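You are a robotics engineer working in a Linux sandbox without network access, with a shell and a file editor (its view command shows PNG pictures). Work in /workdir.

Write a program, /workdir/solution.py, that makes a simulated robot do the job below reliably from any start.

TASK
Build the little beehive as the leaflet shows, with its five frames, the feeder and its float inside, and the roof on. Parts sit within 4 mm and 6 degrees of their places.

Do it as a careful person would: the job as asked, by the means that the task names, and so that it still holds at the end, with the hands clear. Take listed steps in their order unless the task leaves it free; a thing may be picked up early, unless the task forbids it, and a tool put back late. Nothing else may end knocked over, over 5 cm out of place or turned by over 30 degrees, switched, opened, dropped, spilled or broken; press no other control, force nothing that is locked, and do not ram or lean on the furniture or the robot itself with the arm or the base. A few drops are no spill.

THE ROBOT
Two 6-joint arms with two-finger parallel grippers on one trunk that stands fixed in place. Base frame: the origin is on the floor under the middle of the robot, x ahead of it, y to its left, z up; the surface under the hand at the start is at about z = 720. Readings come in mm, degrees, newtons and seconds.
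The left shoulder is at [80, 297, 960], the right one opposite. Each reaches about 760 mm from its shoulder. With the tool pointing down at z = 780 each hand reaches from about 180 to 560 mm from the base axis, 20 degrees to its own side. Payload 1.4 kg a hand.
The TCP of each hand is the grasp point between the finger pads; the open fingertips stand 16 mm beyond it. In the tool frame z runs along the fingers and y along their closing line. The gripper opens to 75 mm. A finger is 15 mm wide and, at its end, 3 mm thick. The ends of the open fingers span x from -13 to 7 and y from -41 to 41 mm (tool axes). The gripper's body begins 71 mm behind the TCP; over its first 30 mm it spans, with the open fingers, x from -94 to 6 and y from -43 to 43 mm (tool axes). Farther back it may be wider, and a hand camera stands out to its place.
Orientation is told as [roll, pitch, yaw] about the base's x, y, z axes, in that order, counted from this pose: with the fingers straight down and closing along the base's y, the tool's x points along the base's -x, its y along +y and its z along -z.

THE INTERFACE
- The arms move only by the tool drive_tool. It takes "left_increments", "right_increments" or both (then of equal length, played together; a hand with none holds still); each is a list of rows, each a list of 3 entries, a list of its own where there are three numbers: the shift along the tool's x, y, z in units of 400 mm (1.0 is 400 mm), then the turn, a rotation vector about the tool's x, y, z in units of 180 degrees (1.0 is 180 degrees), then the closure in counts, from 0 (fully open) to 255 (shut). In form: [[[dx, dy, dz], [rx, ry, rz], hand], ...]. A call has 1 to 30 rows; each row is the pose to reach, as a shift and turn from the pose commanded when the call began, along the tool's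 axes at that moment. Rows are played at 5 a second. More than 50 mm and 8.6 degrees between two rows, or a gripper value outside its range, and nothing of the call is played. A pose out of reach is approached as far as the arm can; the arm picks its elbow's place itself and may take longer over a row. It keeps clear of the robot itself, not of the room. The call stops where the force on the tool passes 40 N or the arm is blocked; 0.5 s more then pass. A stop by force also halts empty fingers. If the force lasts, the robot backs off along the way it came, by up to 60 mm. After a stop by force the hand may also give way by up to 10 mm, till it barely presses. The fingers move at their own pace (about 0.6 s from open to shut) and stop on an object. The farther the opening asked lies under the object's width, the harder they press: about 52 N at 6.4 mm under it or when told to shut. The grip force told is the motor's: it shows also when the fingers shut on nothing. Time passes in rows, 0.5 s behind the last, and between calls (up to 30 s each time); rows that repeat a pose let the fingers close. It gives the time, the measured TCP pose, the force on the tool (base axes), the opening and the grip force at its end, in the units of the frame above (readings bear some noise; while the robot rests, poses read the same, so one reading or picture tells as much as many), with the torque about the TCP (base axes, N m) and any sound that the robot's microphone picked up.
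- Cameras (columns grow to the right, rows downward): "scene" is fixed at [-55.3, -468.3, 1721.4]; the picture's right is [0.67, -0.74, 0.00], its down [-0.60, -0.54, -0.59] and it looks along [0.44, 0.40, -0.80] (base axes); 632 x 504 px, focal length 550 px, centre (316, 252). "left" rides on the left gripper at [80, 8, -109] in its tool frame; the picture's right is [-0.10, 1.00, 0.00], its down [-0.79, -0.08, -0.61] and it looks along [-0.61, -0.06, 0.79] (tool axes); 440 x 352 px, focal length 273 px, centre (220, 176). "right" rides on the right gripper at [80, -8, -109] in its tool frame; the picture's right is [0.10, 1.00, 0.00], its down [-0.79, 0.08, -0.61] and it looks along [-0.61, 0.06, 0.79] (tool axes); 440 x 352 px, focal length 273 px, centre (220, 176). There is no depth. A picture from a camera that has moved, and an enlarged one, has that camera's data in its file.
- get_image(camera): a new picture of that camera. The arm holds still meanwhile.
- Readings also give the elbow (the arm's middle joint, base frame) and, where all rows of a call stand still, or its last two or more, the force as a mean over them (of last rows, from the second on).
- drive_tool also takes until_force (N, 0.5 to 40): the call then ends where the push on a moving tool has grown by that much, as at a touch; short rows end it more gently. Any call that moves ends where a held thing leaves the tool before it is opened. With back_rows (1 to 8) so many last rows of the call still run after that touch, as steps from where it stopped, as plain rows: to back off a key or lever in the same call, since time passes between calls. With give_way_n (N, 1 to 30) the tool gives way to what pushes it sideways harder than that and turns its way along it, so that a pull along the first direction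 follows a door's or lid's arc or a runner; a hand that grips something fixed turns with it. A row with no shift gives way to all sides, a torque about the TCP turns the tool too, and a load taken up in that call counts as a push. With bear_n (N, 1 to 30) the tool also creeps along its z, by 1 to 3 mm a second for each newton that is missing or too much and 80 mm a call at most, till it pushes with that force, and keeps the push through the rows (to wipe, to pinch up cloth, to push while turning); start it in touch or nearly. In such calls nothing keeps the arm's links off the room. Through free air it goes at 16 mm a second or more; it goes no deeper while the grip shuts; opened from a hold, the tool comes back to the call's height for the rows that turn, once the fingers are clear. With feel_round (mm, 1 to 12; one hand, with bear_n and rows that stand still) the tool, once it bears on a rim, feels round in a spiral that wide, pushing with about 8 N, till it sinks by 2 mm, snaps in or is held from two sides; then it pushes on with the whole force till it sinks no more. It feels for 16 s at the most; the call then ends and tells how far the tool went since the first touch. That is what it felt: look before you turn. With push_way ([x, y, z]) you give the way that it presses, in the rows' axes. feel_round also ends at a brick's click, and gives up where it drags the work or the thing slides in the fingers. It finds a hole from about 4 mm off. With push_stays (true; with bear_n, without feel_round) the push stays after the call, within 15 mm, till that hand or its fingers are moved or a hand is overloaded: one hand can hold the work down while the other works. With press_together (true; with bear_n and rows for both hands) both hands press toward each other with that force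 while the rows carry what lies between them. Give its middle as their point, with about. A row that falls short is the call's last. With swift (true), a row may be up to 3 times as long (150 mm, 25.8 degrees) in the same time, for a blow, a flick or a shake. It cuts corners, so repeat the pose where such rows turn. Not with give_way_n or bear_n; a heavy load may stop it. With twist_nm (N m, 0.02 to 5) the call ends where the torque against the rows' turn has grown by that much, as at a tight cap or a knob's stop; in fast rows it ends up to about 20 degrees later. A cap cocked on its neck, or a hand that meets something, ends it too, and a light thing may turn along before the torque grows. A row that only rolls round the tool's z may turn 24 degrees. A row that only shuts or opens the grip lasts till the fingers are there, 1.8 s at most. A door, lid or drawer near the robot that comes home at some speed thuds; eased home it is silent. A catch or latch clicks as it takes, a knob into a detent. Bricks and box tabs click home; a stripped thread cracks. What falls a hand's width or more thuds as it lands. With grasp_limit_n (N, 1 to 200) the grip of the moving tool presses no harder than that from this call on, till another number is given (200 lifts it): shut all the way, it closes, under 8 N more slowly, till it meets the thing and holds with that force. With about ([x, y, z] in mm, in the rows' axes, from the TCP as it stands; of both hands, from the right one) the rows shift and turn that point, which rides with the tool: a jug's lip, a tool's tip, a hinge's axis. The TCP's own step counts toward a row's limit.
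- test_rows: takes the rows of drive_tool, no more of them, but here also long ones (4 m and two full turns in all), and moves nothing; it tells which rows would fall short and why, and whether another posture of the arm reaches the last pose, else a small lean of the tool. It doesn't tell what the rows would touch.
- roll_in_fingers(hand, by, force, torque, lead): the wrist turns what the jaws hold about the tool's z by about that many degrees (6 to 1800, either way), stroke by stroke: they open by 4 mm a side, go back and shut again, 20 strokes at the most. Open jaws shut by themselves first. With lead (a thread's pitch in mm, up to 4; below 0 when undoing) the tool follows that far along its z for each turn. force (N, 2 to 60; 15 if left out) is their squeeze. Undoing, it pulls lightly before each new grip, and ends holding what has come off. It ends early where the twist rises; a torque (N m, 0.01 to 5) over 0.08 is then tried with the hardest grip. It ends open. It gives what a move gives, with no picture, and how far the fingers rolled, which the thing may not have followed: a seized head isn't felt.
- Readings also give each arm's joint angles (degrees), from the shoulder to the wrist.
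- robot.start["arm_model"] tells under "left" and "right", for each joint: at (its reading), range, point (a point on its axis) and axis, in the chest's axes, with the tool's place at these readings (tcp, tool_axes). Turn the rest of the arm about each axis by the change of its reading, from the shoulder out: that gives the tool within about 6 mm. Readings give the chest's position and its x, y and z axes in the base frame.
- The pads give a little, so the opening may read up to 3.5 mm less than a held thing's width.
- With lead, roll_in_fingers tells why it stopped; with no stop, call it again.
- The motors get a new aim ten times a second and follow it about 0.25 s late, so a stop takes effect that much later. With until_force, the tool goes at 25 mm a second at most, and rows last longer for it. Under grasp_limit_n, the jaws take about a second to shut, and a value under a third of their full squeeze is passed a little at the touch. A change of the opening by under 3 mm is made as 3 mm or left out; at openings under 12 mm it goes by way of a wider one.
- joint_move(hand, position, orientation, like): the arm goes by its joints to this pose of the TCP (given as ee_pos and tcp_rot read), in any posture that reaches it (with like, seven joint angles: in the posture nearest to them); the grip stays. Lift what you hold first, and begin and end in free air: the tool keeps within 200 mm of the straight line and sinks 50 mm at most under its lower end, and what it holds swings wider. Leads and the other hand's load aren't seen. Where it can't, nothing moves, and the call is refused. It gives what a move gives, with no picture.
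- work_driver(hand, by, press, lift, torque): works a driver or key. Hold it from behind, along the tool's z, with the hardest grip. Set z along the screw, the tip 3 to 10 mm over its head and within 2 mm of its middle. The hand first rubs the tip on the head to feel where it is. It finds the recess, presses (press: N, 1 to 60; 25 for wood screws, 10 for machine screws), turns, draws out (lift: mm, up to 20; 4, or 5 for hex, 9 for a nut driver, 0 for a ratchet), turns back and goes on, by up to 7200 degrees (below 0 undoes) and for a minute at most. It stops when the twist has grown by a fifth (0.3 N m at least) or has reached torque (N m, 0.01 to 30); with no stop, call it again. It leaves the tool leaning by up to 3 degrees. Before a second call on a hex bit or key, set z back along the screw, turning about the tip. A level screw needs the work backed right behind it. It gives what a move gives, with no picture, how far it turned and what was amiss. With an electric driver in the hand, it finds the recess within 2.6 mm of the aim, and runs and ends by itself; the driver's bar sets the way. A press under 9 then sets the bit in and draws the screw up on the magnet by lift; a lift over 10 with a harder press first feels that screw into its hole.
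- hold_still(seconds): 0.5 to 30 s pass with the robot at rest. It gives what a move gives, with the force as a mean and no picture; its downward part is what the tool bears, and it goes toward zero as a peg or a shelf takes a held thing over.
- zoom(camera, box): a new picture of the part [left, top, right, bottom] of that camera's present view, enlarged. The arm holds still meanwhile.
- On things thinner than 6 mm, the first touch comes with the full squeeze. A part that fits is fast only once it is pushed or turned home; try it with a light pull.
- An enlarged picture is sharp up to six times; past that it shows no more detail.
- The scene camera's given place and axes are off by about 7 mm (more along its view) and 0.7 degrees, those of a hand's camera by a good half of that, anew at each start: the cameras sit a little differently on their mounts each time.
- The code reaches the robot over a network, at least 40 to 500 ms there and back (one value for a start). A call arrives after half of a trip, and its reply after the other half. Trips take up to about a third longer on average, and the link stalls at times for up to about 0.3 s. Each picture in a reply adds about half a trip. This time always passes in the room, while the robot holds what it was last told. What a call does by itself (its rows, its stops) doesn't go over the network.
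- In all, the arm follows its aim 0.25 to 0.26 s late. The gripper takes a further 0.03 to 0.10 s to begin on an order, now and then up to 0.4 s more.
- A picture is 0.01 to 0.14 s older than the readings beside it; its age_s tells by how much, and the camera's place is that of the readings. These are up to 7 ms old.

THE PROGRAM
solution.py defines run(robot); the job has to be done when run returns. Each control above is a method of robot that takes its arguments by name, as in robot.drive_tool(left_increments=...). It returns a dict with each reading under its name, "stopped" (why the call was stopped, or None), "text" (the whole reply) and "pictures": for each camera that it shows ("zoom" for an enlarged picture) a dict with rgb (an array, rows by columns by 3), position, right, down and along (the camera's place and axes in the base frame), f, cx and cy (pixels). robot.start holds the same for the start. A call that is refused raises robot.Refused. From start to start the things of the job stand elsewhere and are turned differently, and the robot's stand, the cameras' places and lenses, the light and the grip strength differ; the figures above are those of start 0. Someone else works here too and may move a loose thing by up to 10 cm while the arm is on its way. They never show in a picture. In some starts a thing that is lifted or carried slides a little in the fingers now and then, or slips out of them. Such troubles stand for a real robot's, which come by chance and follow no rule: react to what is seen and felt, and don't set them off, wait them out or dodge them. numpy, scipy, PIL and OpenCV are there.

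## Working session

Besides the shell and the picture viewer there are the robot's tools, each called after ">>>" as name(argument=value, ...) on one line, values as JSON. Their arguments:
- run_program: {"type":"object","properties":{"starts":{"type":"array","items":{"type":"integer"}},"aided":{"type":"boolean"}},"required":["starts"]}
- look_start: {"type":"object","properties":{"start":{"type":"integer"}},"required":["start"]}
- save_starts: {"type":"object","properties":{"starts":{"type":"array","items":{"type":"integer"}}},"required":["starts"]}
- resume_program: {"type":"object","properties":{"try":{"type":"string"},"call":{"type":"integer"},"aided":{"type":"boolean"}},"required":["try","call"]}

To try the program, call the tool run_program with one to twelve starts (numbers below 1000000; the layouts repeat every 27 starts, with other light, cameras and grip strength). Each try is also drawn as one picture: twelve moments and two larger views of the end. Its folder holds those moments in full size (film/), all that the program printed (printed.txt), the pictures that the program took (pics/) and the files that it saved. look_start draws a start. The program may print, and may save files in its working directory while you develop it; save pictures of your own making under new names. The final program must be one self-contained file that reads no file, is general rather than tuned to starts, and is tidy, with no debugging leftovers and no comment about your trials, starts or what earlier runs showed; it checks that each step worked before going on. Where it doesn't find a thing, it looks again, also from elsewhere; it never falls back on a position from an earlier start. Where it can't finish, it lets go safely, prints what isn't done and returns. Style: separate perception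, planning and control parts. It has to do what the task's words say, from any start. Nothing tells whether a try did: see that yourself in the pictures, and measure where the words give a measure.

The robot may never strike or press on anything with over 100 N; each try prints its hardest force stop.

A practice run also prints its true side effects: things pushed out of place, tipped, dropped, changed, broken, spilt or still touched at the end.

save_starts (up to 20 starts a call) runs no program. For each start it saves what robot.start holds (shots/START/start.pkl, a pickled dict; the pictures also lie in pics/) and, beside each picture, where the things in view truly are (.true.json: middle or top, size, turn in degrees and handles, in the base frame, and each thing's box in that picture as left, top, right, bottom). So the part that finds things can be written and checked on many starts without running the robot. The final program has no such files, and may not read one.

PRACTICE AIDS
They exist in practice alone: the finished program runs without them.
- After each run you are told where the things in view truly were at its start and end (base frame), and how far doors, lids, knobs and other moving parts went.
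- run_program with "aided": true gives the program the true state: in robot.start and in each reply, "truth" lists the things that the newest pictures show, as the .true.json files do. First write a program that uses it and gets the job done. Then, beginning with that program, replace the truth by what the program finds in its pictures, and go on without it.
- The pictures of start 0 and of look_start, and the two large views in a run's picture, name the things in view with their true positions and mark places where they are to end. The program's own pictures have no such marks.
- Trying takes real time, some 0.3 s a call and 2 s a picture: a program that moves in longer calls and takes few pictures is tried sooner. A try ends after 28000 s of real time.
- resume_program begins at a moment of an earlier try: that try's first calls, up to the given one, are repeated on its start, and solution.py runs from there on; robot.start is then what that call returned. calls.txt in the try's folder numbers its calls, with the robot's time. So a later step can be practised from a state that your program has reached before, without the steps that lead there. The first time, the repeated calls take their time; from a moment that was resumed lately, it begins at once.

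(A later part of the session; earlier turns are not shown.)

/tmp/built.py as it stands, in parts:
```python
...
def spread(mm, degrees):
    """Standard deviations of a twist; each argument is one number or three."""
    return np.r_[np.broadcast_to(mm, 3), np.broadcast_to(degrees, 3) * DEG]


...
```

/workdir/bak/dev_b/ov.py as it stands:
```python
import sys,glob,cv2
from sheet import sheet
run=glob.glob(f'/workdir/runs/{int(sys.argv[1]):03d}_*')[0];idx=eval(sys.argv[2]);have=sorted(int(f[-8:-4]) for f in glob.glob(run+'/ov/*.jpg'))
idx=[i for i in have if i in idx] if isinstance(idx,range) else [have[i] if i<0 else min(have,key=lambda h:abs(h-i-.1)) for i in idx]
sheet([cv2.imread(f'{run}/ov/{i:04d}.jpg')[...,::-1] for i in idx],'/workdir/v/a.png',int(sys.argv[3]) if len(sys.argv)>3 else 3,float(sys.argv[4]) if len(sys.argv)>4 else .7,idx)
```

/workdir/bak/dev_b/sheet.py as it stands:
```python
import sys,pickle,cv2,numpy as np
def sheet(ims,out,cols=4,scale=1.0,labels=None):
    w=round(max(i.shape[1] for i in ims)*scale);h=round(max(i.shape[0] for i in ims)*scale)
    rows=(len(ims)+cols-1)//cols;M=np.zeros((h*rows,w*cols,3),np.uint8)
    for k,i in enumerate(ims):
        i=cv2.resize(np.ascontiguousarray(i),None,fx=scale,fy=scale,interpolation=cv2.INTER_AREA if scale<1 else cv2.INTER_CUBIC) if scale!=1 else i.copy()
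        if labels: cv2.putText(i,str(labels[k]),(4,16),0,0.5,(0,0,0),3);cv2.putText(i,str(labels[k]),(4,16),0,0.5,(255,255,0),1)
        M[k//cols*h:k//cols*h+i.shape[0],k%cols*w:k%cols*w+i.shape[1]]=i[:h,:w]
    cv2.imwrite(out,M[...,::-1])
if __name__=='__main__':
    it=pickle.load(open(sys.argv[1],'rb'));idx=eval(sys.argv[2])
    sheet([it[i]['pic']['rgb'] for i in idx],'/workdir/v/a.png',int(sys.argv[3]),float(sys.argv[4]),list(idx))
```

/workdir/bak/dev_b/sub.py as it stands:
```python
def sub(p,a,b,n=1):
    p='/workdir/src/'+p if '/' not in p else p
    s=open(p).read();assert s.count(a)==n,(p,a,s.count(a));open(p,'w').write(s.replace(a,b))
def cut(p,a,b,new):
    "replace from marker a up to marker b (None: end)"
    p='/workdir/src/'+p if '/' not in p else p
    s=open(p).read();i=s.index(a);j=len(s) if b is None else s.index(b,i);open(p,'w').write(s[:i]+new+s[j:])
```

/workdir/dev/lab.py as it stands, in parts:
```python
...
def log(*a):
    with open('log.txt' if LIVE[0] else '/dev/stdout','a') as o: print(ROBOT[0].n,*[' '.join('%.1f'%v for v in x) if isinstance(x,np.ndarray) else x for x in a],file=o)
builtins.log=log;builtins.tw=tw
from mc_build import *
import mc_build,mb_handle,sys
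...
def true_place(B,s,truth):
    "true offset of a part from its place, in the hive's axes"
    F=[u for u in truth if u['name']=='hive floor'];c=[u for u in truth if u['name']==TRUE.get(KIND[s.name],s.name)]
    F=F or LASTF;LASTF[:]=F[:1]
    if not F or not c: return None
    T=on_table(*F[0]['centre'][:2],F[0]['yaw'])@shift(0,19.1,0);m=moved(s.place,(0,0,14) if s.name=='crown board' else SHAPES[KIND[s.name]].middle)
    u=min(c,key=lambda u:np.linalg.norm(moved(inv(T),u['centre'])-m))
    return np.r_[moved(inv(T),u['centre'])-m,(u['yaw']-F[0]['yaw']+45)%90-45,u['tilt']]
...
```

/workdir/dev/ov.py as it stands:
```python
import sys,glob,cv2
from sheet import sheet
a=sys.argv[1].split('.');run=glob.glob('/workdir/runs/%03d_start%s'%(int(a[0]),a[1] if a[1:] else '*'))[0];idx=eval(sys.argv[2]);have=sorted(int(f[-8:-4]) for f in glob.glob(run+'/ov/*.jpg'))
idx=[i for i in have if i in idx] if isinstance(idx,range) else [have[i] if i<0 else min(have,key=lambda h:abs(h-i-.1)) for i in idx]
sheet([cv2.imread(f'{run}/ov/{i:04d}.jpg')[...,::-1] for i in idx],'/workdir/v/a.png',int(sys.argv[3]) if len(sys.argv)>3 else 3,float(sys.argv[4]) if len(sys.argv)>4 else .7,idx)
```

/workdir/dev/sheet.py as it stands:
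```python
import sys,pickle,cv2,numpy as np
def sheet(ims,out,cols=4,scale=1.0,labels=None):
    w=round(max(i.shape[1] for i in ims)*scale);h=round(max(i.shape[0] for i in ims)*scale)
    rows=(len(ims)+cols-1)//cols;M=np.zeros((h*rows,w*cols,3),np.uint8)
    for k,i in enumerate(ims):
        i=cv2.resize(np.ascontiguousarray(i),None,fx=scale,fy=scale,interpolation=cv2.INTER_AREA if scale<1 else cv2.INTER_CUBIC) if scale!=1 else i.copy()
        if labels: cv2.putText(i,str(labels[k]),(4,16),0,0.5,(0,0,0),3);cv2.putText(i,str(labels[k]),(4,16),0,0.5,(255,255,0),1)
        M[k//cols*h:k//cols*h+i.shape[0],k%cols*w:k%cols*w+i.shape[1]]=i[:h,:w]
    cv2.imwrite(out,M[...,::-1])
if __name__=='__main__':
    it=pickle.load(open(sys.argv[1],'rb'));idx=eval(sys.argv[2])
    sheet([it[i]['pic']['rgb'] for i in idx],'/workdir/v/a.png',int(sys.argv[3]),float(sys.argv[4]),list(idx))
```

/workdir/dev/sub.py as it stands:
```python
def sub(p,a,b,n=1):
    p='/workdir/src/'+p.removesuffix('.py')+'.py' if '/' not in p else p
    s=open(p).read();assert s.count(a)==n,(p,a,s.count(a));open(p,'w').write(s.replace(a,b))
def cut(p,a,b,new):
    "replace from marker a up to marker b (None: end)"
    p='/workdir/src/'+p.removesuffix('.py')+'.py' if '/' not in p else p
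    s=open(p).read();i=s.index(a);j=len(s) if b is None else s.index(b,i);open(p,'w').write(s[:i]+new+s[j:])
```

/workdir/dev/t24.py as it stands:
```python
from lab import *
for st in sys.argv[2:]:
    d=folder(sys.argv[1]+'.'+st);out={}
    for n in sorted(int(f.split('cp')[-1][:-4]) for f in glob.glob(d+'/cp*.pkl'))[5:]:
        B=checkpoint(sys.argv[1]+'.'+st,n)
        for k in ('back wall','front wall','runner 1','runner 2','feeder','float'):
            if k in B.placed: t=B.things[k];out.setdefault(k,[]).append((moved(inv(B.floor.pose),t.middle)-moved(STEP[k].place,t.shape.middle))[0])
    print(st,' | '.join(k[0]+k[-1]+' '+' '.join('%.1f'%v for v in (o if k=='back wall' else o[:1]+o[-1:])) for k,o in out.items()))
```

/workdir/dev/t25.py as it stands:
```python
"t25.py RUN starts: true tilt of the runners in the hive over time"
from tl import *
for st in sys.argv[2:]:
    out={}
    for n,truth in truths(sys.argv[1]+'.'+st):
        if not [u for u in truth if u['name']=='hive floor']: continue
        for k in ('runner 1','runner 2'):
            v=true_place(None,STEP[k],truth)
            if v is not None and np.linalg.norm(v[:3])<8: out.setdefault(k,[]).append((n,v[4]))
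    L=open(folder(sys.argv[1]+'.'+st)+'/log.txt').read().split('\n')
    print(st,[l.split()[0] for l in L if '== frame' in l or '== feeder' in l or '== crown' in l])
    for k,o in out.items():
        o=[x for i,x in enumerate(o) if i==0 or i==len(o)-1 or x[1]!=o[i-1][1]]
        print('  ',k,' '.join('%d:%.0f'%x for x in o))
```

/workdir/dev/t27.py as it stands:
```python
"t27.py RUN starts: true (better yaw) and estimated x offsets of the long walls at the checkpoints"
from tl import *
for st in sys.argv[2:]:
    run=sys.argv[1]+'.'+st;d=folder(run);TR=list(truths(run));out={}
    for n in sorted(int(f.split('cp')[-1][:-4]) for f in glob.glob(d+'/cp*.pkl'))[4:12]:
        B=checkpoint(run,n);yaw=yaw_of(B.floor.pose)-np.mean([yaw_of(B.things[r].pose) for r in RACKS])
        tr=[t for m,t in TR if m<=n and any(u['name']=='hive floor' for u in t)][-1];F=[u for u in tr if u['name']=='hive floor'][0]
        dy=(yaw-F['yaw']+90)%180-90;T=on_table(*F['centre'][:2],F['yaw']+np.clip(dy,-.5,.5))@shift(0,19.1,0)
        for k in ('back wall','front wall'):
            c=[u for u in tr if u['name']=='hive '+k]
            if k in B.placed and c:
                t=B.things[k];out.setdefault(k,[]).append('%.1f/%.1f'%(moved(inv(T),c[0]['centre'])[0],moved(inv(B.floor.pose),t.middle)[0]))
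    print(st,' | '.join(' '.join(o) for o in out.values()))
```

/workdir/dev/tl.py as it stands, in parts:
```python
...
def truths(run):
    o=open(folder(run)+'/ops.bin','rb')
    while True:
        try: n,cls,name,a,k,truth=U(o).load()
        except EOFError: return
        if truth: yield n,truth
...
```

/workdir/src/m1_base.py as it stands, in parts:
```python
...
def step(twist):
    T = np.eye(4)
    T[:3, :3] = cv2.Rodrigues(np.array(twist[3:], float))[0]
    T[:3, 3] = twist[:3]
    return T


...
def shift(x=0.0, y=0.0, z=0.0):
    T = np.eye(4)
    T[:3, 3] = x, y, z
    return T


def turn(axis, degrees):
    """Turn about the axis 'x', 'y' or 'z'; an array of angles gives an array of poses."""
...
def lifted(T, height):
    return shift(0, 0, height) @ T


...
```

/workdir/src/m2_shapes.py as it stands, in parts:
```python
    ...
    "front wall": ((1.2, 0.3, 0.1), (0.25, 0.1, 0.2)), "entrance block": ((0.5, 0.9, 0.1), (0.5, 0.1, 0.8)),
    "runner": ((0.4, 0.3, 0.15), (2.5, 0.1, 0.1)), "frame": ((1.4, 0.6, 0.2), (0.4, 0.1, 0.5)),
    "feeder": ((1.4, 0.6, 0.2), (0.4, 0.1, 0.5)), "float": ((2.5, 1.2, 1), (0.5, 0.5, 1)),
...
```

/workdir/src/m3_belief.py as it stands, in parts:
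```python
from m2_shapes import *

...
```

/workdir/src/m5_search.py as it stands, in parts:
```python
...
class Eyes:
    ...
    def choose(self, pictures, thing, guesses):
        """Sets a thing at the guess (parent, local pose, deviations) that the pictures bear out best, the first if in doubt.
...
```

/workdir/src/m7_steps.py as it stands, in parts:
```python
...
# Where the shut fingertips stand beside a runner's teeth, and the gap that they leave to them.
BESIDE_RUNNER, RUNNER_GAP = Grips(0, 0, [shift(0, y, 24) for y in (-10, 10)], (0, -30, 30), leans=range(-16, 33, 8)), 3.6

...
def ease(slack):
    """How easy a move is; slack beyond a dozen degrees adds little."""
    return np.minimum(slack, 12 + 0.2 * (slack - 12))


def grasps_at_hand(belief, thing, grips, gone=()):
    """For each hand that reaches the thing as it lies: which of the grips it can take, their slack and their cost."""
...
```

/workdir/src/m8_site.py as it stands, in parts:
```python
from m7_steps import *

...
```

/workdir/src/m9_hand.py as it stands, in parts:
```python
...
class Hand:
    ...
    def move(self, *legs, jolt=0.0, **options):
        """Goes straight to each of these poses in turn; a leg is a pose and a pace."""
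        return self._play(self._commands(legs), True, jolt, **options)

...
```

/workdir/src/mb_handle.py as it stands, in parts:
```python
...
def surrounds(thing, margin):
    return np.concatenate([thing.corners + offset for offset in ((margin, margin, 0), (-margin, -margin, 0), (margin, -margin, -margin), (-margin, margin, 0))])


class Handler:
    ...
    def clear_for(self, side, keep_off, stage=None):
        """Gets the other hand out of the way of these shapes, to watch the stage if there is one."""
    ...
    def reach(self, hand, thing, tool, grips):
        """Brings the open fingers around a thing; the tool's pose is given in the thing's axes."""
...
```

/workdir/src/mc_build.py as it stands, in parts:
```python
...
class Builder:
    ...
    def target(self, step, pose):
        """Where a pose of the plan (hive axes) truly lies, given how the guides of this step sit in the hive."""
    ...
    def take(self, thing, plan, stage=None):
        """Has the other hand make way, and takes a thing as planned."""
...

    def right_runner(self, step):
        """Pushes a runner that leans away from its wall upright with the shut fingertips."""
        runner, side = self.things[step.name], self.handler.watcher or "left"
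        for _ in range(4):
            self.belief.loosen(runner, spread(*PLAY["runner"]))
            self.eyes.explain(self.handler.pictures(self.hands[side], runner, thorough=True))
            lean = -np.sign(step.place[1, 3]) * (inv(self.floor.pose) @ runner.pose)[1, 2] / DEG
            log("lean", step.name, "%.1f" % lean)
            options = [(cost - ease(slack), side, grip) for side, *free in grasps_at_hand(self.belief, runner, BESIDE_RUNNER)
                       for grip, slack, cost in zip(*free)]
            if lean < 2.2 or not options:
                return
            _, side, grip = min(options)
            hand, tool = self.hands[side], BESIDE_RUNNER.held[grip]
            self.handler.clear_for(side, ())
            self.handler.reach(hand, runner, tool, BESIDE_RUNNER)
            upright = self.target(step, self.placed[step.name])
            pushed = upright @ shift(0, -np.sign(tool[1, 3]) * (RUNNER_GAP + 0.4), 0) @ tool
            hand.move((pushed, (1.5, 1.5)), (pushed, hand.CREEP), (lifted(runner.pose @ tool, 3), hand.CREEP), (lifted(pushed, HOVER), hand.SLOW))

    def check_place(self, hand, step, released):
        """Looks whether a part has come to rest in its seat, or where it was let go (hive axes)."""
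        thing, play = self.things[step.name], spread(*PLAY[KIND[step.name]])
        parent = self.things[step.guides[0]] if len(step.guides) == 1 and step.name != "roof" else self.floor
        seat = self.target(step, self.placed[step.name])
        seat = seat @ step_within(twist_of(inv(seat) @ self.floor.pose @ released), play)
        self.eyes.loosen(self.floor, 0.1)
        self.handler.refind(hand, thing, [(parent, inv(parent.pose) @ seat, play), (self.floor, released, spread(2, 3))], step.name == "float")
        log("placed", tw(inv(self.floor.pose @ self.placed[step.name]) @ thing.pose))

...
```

```bash
cd /workdir/dev; export OMP_NUM_THREADS=1; python3 t27.py 34 81 82 85 86 87 88 91 93; python3 t24.py 34 85 93;  sed -n '/== frame 1/,/plan frame 1/p' ../runs/034_start87/log.txt; sed -n '/== runner 1/,/plan frame 1/p' ../runs/034_start91/log.txt | grep -v " align"; awk '$1>=400 && $1<=420' ../runs/034_start91/looks.txt | cut -c1-200 | grep -E "runner" | tail -5
```

```text
81 0.9/-0.3 0.8/-0.1 1.0/-0.3 -0.5/-0.4 -0.1/-0.6 -0.2/-0.6 -0.2/-0.6 0.4/-0.4 | 1.1/0.4 1.0/0.5 -0.3/0.2 -0.0/-0.0 0.0/-0.5 0.0/-0.5 -1.8/-3.1
82 -0.5/-0.7 -1.6/-2.0 -1.7/-2.2 -1.4/-2.1 -1.8/-1.9 -2.2/-2.2 -2.2/-2.1 -2.2/-2.0 | -0.2/-0.7 -0.2/-0.5 -1.3/-1.1 -1.1/-1.2 -0.6/-1.0 -0.6/-0.9 -0.6/-0.7
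85 -0.1/0.7 -0.1/0.9 -0.3/1.0 0.7/0.8 0.1/0.8 0.1/0.8 0.0/0.7 -0.0/0.7 | 0.1/-0.2 0.2/0.6 0.3/0.3 -0.1/0.3 -0.1/0.3 -0.0/0.4 -0.0/0.4
86 -0.6/-0.5 -0.6/-0.2 -0.5/-0.4 -0.4/-0.3 -0.6/-0.4 -0.7/-0.6 -0.6/-0.6 -0.6/-0.5 | -1.0/-0.6 -1.1/-0.8 -1.1/-0.9 -1.0/-0.9 -1.0/-0.9 -1.0/-1.0 -1.0/-0.9
87 -0.9/-0.9 -0.8/-0.8 -0.8/-1.0 -0.6/-0.9 -1.5/-0.9 -1.5/-1.0 -1.5/-0.9 -1.5/-0.8 | -1.2/-0.9 -1.2/-0.9 -1.0/-1.2 -1.4/-1.0 -1.5/-1.1 -1.5/-1.0 -1.4/-0.7
88 -0.7/-0.2 -0.7/-0.2 -0.6/-0.5 -0.5/-0.3 -0.6/-0.3 -0.9/-0.7 -0.9/-0.7 -0.8/-0.6 | -0.6/-0.9 -0.5/-0.7 -0.6/-1.1 -0.5/-0.9 -0.3/-1.1 -0.4/-0.9 -0.4/-0.6
91 1.6/0.5 -1.7/-1.9 -1.6/-3.1 -2.2/-2.1 -1.7/-2.1 -1.8/-2.1 -1.7/-2.0 -1.7/-1.8 | 0.2/0.1 0.2/0.2 -0.1/-0.0 0.1/-0.0 0.2/0.0 0.1/0.1 0.1/0.1
93 -0.9/-0.9 -0.9/-0.8 -0.8/-1.0 -0.9/-1.0 -1.2/-1.1 -1.3/-1.4 -1.3/-1.2 -1.3/-1.1 | -1.5/-1.0 -1.5/-1.0 -1.5/-1.3 -1.6/-1.3 -1.6/-1.2 -1.6/-1.2 -1.5/-1.1
85 bl 0.9 1.0 0.8 0.8 0.8 0.7 0.7 0.8 0.9 0.7 0.8 0.5 0.5 | fl -0.2 1.1 | r1 0.9 0.8 | r2 1.0 1.2 | fr 0.9 1.0 | ft -0.5 -0.4
93 bl -0.8 -1.0 -1.0 -1.1 -1.4 -1.2 -1.1 -1.0 -0.9 -0.9 -0.8 -1.7 -1.7 | fl -1.0 -2.0 | r1 -1.3 -1.2 | r2 -1.3 -2.4 | fr -0.9 -1.0 | ft -2.1 -2.5
325 == frame 1 t=728
328 lean runner 1 0.9
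331 lean runner 2 0.2
331 plan frame 1 left 6
325 == runner 1 t=723
325 plan runner 1 left 6
326 watch right 0.58 best 0.57 scene 7.50
332 reach runner 1 0.5 1.4 -0.1 -0.1 0.1 -0.1
335 in hand 2.4 1.4 -0.1 0.2 -0.0 0.1 -0.1
346 pushed -0.2 0.0 0.2 0.2 0.7 0.1
350 choose runner 1 0.67/76 0.53/87
350 placed 1.8 -0.0 0.2 0.5 -0.0 0.0
350 TRUE runner 1 -2.7 -0.6 0.1 0.0 0.0
350 == runner 2 t=775
350 plan runner 2 left 5
350 watch right 0.49 best 0.39 scene 4.38
356 reach runner 2 1.1 -0.4 1.3 -0.0 -0.2 0.0
358 reach runner 2 0.8 -0.4 1.0 -0.0 -0.1 -0.0
361 in hand 2.4 0.8 0.0 1.6 0.2 0.4 -0.1
378 pushed -0.0 0.5 1.6 -0.2 -0.6 0.2
382 choose runner 2 0.73/262 0.71/262
382 placed -0.1 -0.1 -0.4 0.8 -0.1 -0.1
382 TRUE runner 2 0.1 -0.6 0.1 0.0 0.0
382 == frame 1 t=837
385 lean runner 1 -1.3
388 lean runner 2 1.4
388 plan frame 1 right 23
414 left camera 515 wall rack:0.92/10 back wall:0.77/151 front wall:0.85/237 end wall 1:0.82/6 end wall 2:0.91/41 runner rack:0.84/36 runner 1:0.72/58 runner 2:0.71/104 frame rack:0.90/30 frame 1:0.72
416 right camera 273 wall rack:0.91/38 back wall:0.87/118 front wall:0.78/164 end wall 1:0.61/12 end wall 2:0.87/38 runner rack:0.85/25 runner 2:0.56/93 frame 1:0.68/41 floor:0.72/146 crown board:0.50
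417 left camera 564 back wall:0.74/181 front wall:0.82/288 end wall 1:0.79/16 end wall 2:0.89/48 runner rack:0.82/44 runner 1:0.77/67 runner 2:0.73/112 frame rack:0.92/35 frame 1:0.69/269 floor:0.78/8
419 right camera 273 wall rack:0.92/37 back wall:0.85/120 front wall:0.77/165 end wall 1:0.62/12 end wall 2:0.87/37 runner rack:0.85/22 runner 2:0.59/93 frame 1:0.66/29 floor:0.69/137 crown board:0.39
420 left camera 568 back wall:0.74/180 front wall:0.84/292 end wall 1:0.83/16 end wall 2:0.89/47 runner rack:0.84/41 runner 1:0.80/64 runner 2:0.75/117 frame rack:0.91/36 frame 1:0.68/267 floor:0.79/8
```

```bash
cd /workdir/dev; export OMP_NUM_THREADS=1; awk '$1>=380 && $1<=388' ../runs/034_start91/looks.txt | grep -oE "^[0-9]+ [a-z]+ camera [0-9]+|runner [12]:[0-9./]+" | tr '\n' ' '; python3 ov.py 34.91 "[380,383,384,385]" 2 0.9; grep -n " lean " ../runs/034_start8[5-8]/log.txt | cut -d/ -f3-
```

```text
380 left camera 273 runner 1:0.62/82 runner 2:0.68/79 381 right camera 745 runner 2:0.74/167 382 scene camera 1994 runner 1:0.53/152 runner 2:0.86/16 383 right camera 273 runner 2:0.66/68 384 right camera 610 runner 2:0.68/138 385 scene camera 1991 runner 1:0.51/144 runner 2:0.82/19 386 right camera 273 runner 2:0.66/68 387 right camera 756 runner 2:0.71/168 388 scene camera 2004 runner 1:0.50/151 runner 2:0.88/15 034_start85/log.txt:104:321 lean runner 1 5.3
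034_start85/log.txt:107:333 lean runner 1 0.4
034_start85/log.txt:108:335 lean runner 2 0.2
034_start86/log.txt:116:363 lean runner 1 -0.2
034_start86/log.txt:117:366 lean runner 2 5.2
034_start86/log.txt:121:380 lean runner 2 4.8
034_start86/log.txt:124:390 lean runner 2 5.6
034_start86/log.txt:127:400 lean runner 2 6.7
034_start87/log.txt:99:328 lean runner 1 0.9
034_start87/log.txt:100:331 lean runner 2 0.2
034_start88/log.txt:108:342 lean runner 1 4.9
034_start88/log.txt:110:352 lean runner 1 -0.0
034_start88/log.txt:111:354 lean runner 2 6.6
034_start88/log.txt:113:364 lean runner 2 1.1
```

View /workdir/v/a.png

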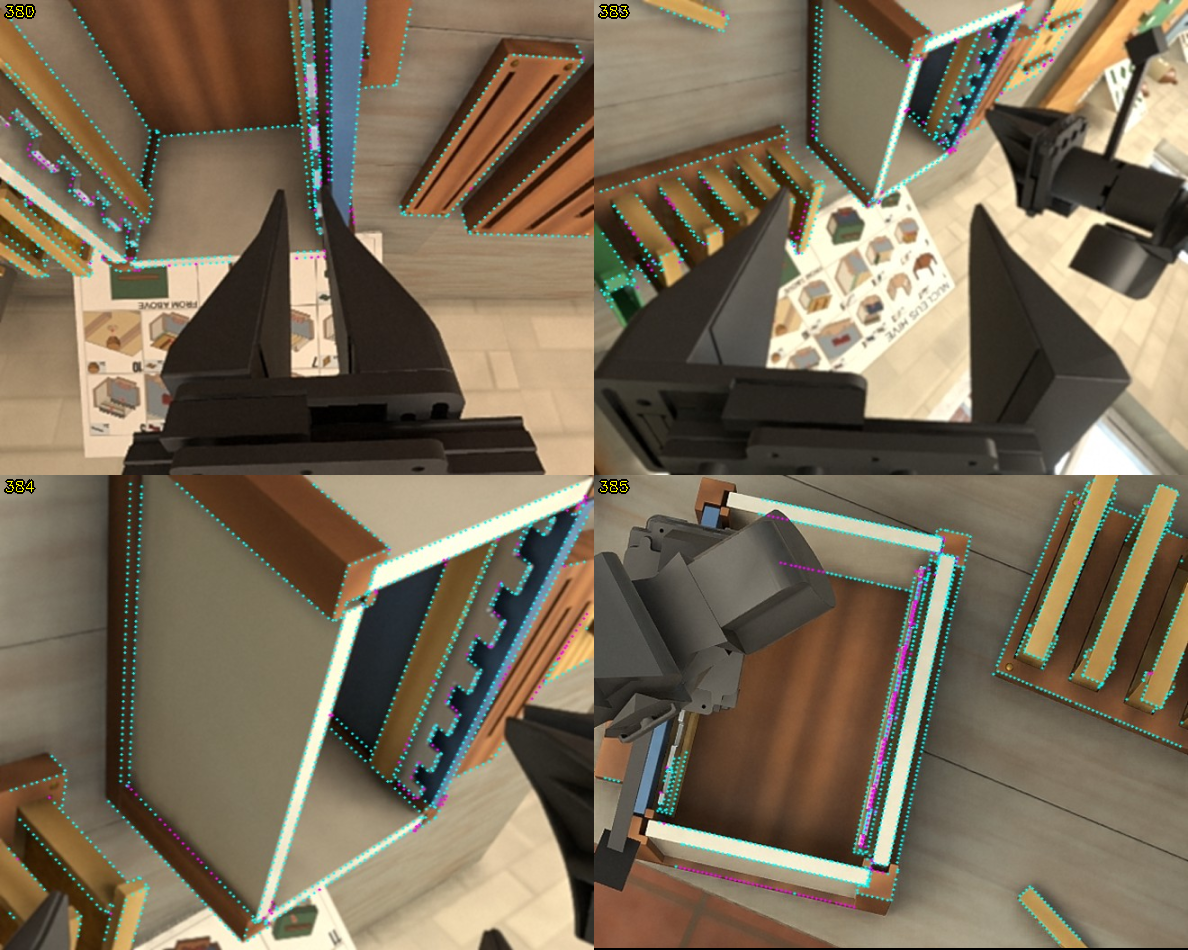

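```bash
cd /workdir/dev; export OMP_NUM_THREADS=1; python3 t25.py 34 86; sed -n '116,131p' ../runs/034_start86/log.txt;  python3 ov.py 34.86 "[379,380,389,390]" 2 0.9
```

```text
86 ['360', '449', '488', '525', '565', '604', '667']
   runner 1 325:0 484:1 488:0 521:1 525:0 561:1 565:0 697:1 772:1
   runner 2 356:1 360:5 380:0 445:1 449:0 484:1 488:0 772:0
363 lean runner 1 -0.2
366 lean runner 2 5.2
373 reach runner 2 -2.7 0.0 -0.0 -0.2 -0.2 0.3
375 reach runner 2 -1.9 -0.5 0.3 -0.2 -0.1 0.3
377 reach runner 2 -0.1 -0.9 1.0 -0.2 -0.0 0.3
380 lean runner 2 4.8
385 reach runner 2 -0.7 0.3 -1.6 0.3 0.1 0.2
387 reach runner 2 -0.8 0.8 0.1 0.3 -0.2 -0.2
390 lean runner 2 5.6
395 reach runner 2 -0.8 -0.9 -1.2 0.1 -0.1 0.2
397 reach runner 2 -1.2 -0.0 0.5 0.1 -0.1 0.0
400 lean runner 2 6.7
405 reach runner 2 -0.1 1.2 -1.2 -0.2 0.2 -0.1
407 reach runner 2 0.6 0.9 0.0 -0.1 0.2 -0.1
408 plan frame 1 right 7
410 watch left 0.53 best 0.48 scene 0.70
```

View /workdir/v/a.png

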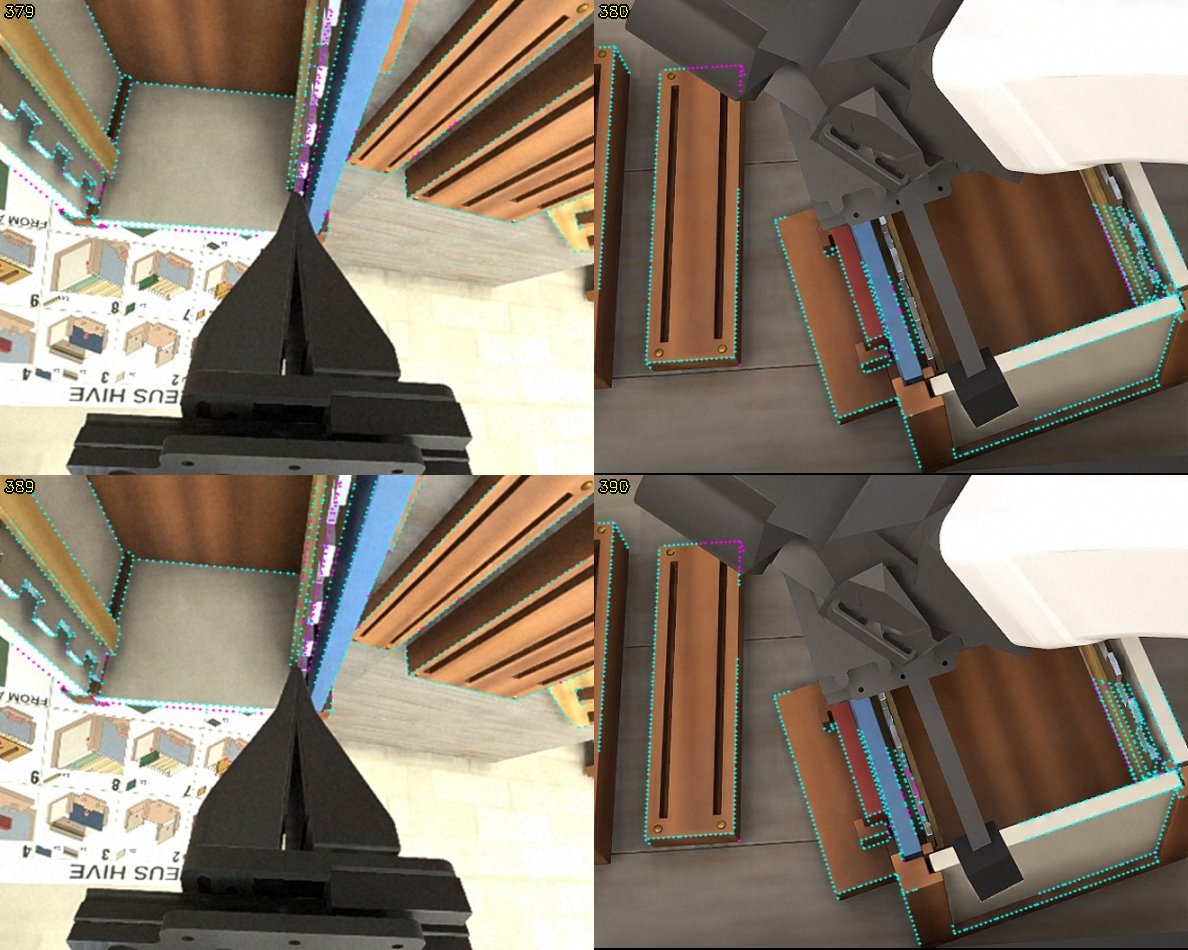

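```bash
cd /workdir; cat > /tmp/e5.py <<'E'
import sys;sys.path.insert(0,'/workdir/dev')
from sub import *
cut('mc_build','''    def right_runner(''','''    def check_place(''','''    def leans(self, step, cameras, in_doubt):
        """Whether pictures show a runner leaning away from its wall, as far as its slot lets it."""
        runner = self.things[step.name]
        upright = inv(runner.parent.pose) @ self.target(step, self.placed[step.name])
        upright[0, 3] = runner.local[0, 3]
        leaning = upright @ turn("x", 5.5 * np.sign(step.place[1, 3] * self.placed[step.name][1, 1]))
        guesses = [(runner.parent, pose, spread(*PLAY["runner"])) for pose in (upright, leaning)[::-1 if in_doubt else 1]]
        self.eyes.choose([self.eyes.take(camera, surrounds(runner, 35)) for camera in cameras], runner, guesses)
        log("lean", step.name, "%.1f" % gap(upright, runner.local)[1])
        return gap(upright, runner.local)[1] > 2.8

    def right_runner(self, step):
        """Pushes a leaning runner upright with the shut fingertips."""
        runner, cameras = self.things[step.name], (*SIDES, "scene")
        for attempt in range(3):
            if not self.leans(step, cameras, in_doubt=attempt == 0):
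                return
            options = [(cost - ease(slack), side, grip) for side, *free in grasps_at_hand(self.belief, runner, BESIDE_RUNNER)
                       for grip, slack, cost in zip(*free)]
            if not options:
                return
            _, side, grip = min(options)
            hand, tool, cameras = self.hands[side], BESIDE_RUNNER.held[grip], (side, "scene")
            self.handler.clear_for(side, ())
            self.handler.reach(hand, runner, tool, BESIDE_RUNNER)
            pushed = self.target(step, self.placed[step.name]) @ shift(0, -np.sign(tool[1, 3]) * RUNNER_GAP, 0) @ tool
            hand.move((pushed, (1.5, 1.5)), (pushed, hand.CREEP), (lifted(runner.pose @ tool, 3), hand.CREEP), (lifted(pushed, HOVER), hand.SLOW))

''')
sub('m7_steps','''leans=range(-16, 33, 8)), 3.6''','''leans=range(-16, 33, 8)), 4.0''')
sub('m2_shapes','''"runner": ((0.4, 0.3, 0.15), (2.5, 0.1, 0.1))''','''"runner": ((0.4, 0.3, 0.15), (1.0, 0.1, 0.1))''')
E
python3 /tmp/e5.py; cd dev; export OMP_NUM_THREADS=1; cat > t28.py <<'E'
"t28.py RUN.START part...: true offsets (hive axes) of parts over time, when they change"
from tl import *
for k in sys.argv[2:]:
    last=None;out=[]
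    for n,truth in truths(sys.argv[1]):
        F=[u for u in truth if u['name']=='hive floor']
        if not F: continue
        v=true_place(None,STEP[k],truth)
        if v is not None and np.linalg.norm(v[:3])<6 and (last is None or np.abs(v-last)[:2].max()>.9): out.append('%d:(%.1f %.1f)'%(n,*v[:2]));last=v
    print(k,*out)
E
python3 t28.py 34.85 feeder "frame 4" "back wall" "front wall" "end wall 1" "end wall 2"; grep "==" ../runs/034_start85/log.txt | tail -5 | tr '\n' ' '; python3 t28.py 34.93 float feeder "back wall" "front wall" "end wall 1";  grep "==" ../runs/034_start93/log.txt | tail -5| tr '\n' ' '; grep -E "slid|==" ../runs/034_start{82,91}/log.txt | cut -d: -f2 | cut -c1-22 | tr '\n' ' ' | cut -c1-900
```

```text
feeder 552:(0.5 1.6) 555:(0.4 2.6) 559:(0.5 1.6) 580:(1.5 1.6) 584:(4.5 1.9) 596:(0.4 2.6) 600:(-2.6 2.3)
frame 4 479:(-0.7 1.2) 482:(0.3 1.3) 555:(0.2 2.3) 559:(0.3 1.3) 600:(-1.7 1.1) 663:(-1.8 2.1) 699:(-1.7 1.1) 702:(-1.8 2.1)
back wall 176:(0.3 -0.5) 192:(-0.7 -0.6) 290:(0.3 -0.5) 318:(-0.7 -0.6) 600:(-1.7 -0.7) 663:(-1.8 0.3) 699:(-1.7 -0.7) 702:(-1.8 0.3)
front wall 216:(0.4 0.5) 222:(0.5 -0.5) 318:(0.4 0.5) 600:(-1.6 0.4) 632:(-0.6 0.5)
end wall 1 96:(-0.8 2.2) 102:(-0.7 1.2) 105:(-0.8 2.2) 663:(-0.8 3.2)
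end wall 2 133:(0.2 0.7) 136:(-0.8 0.6) 139:(-0.7 -0.4) 142:(0.2 0.7)
524 == feeder t=1094 559 == float t=1156 600 == crown board t=1261 632 == cork t=1335 663 == roof t=1401 float 609:(-3.6 -0.9)
feeder 573:(-0.8 -0.4) 600:(-3.6 -0.9) 603:(-1.4 -1.2) 609:(-3.1 -0.1)
back wall 190:(-0.6 -0.4)
front wall 235:(-1.7 -0.0) 330:(-1.9 1.3)
end wall 1 119:(0.0 0.8) 129:(0.3 -0.5)
534 == feeder t=1144 580 == float t=1239 609 == crown board t=1317 673 == cork t=1485 704 == roof t=1543 0 == start t=0 51 == end wall 1 t=149 62 slid floor 1.2 8.2  111 == end wall 2 t=31 145 == back wall t=386 196 == front wall t=48 209 slid floor -6.9 -1 249 == entrance block  294 == runner 1 t=724 331 == runner 2 t=798 355 == frame 1 t=852 367 slid end wall 1 1. 417 == frame 2 t=985 465 == frame 3 t=1072 504 == frame 4 t=1156 538 == frame 5 t=1226 580 == feeder t=1315 623 == float t=1406 648 == crown board t=1 684 == cork t=1554 720 == roof t=1624 0 == start t=0 49 == end wall 1 t=145 78 slid floor 4.3 11.1 124 == end wall 2 t=33 172 == back wall t=414 217 == front wall t=49 232 slid floor -8.6 2. 277 == entrance block  325 == runner 1 t=723 350 == runner 2 t=775 382 == frame 1 t=837 433 == frame 2 t=921 475 == frame 3 t=994 511 == frame 4 t=1066 553 == frame 5 t=1151 595 == feeder t=1231 629 == float t=1311 666 == crown board t=1 739 == cork t=1529 770 == roof t=1593 
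```

```bash
cd /workdir; ls; cat solution.py; wc -l src/*.py
```

```text
bak
dev
pics
runs
shots
solution.py
src
start0
tools_montage.py
v
import sys; sys.path.insert(0,'/workdir/dev')
from lab import *
def run(robot): main(robot)
   159 src/m1_base.py
   197 src/m2_shapes.py
   239 src/m3_belief.py
   263 src/m4_track.py
   251 src/m5_search.py
   190 src/m6_plan.py
   183 src/m7_steps.py
   200 src/m8_site.py
   133 src/m9_hand.py
   119 src/ma_scout.py
   295 src/mb_handle.py
   303 src/mc_build.py
  2532 total
```

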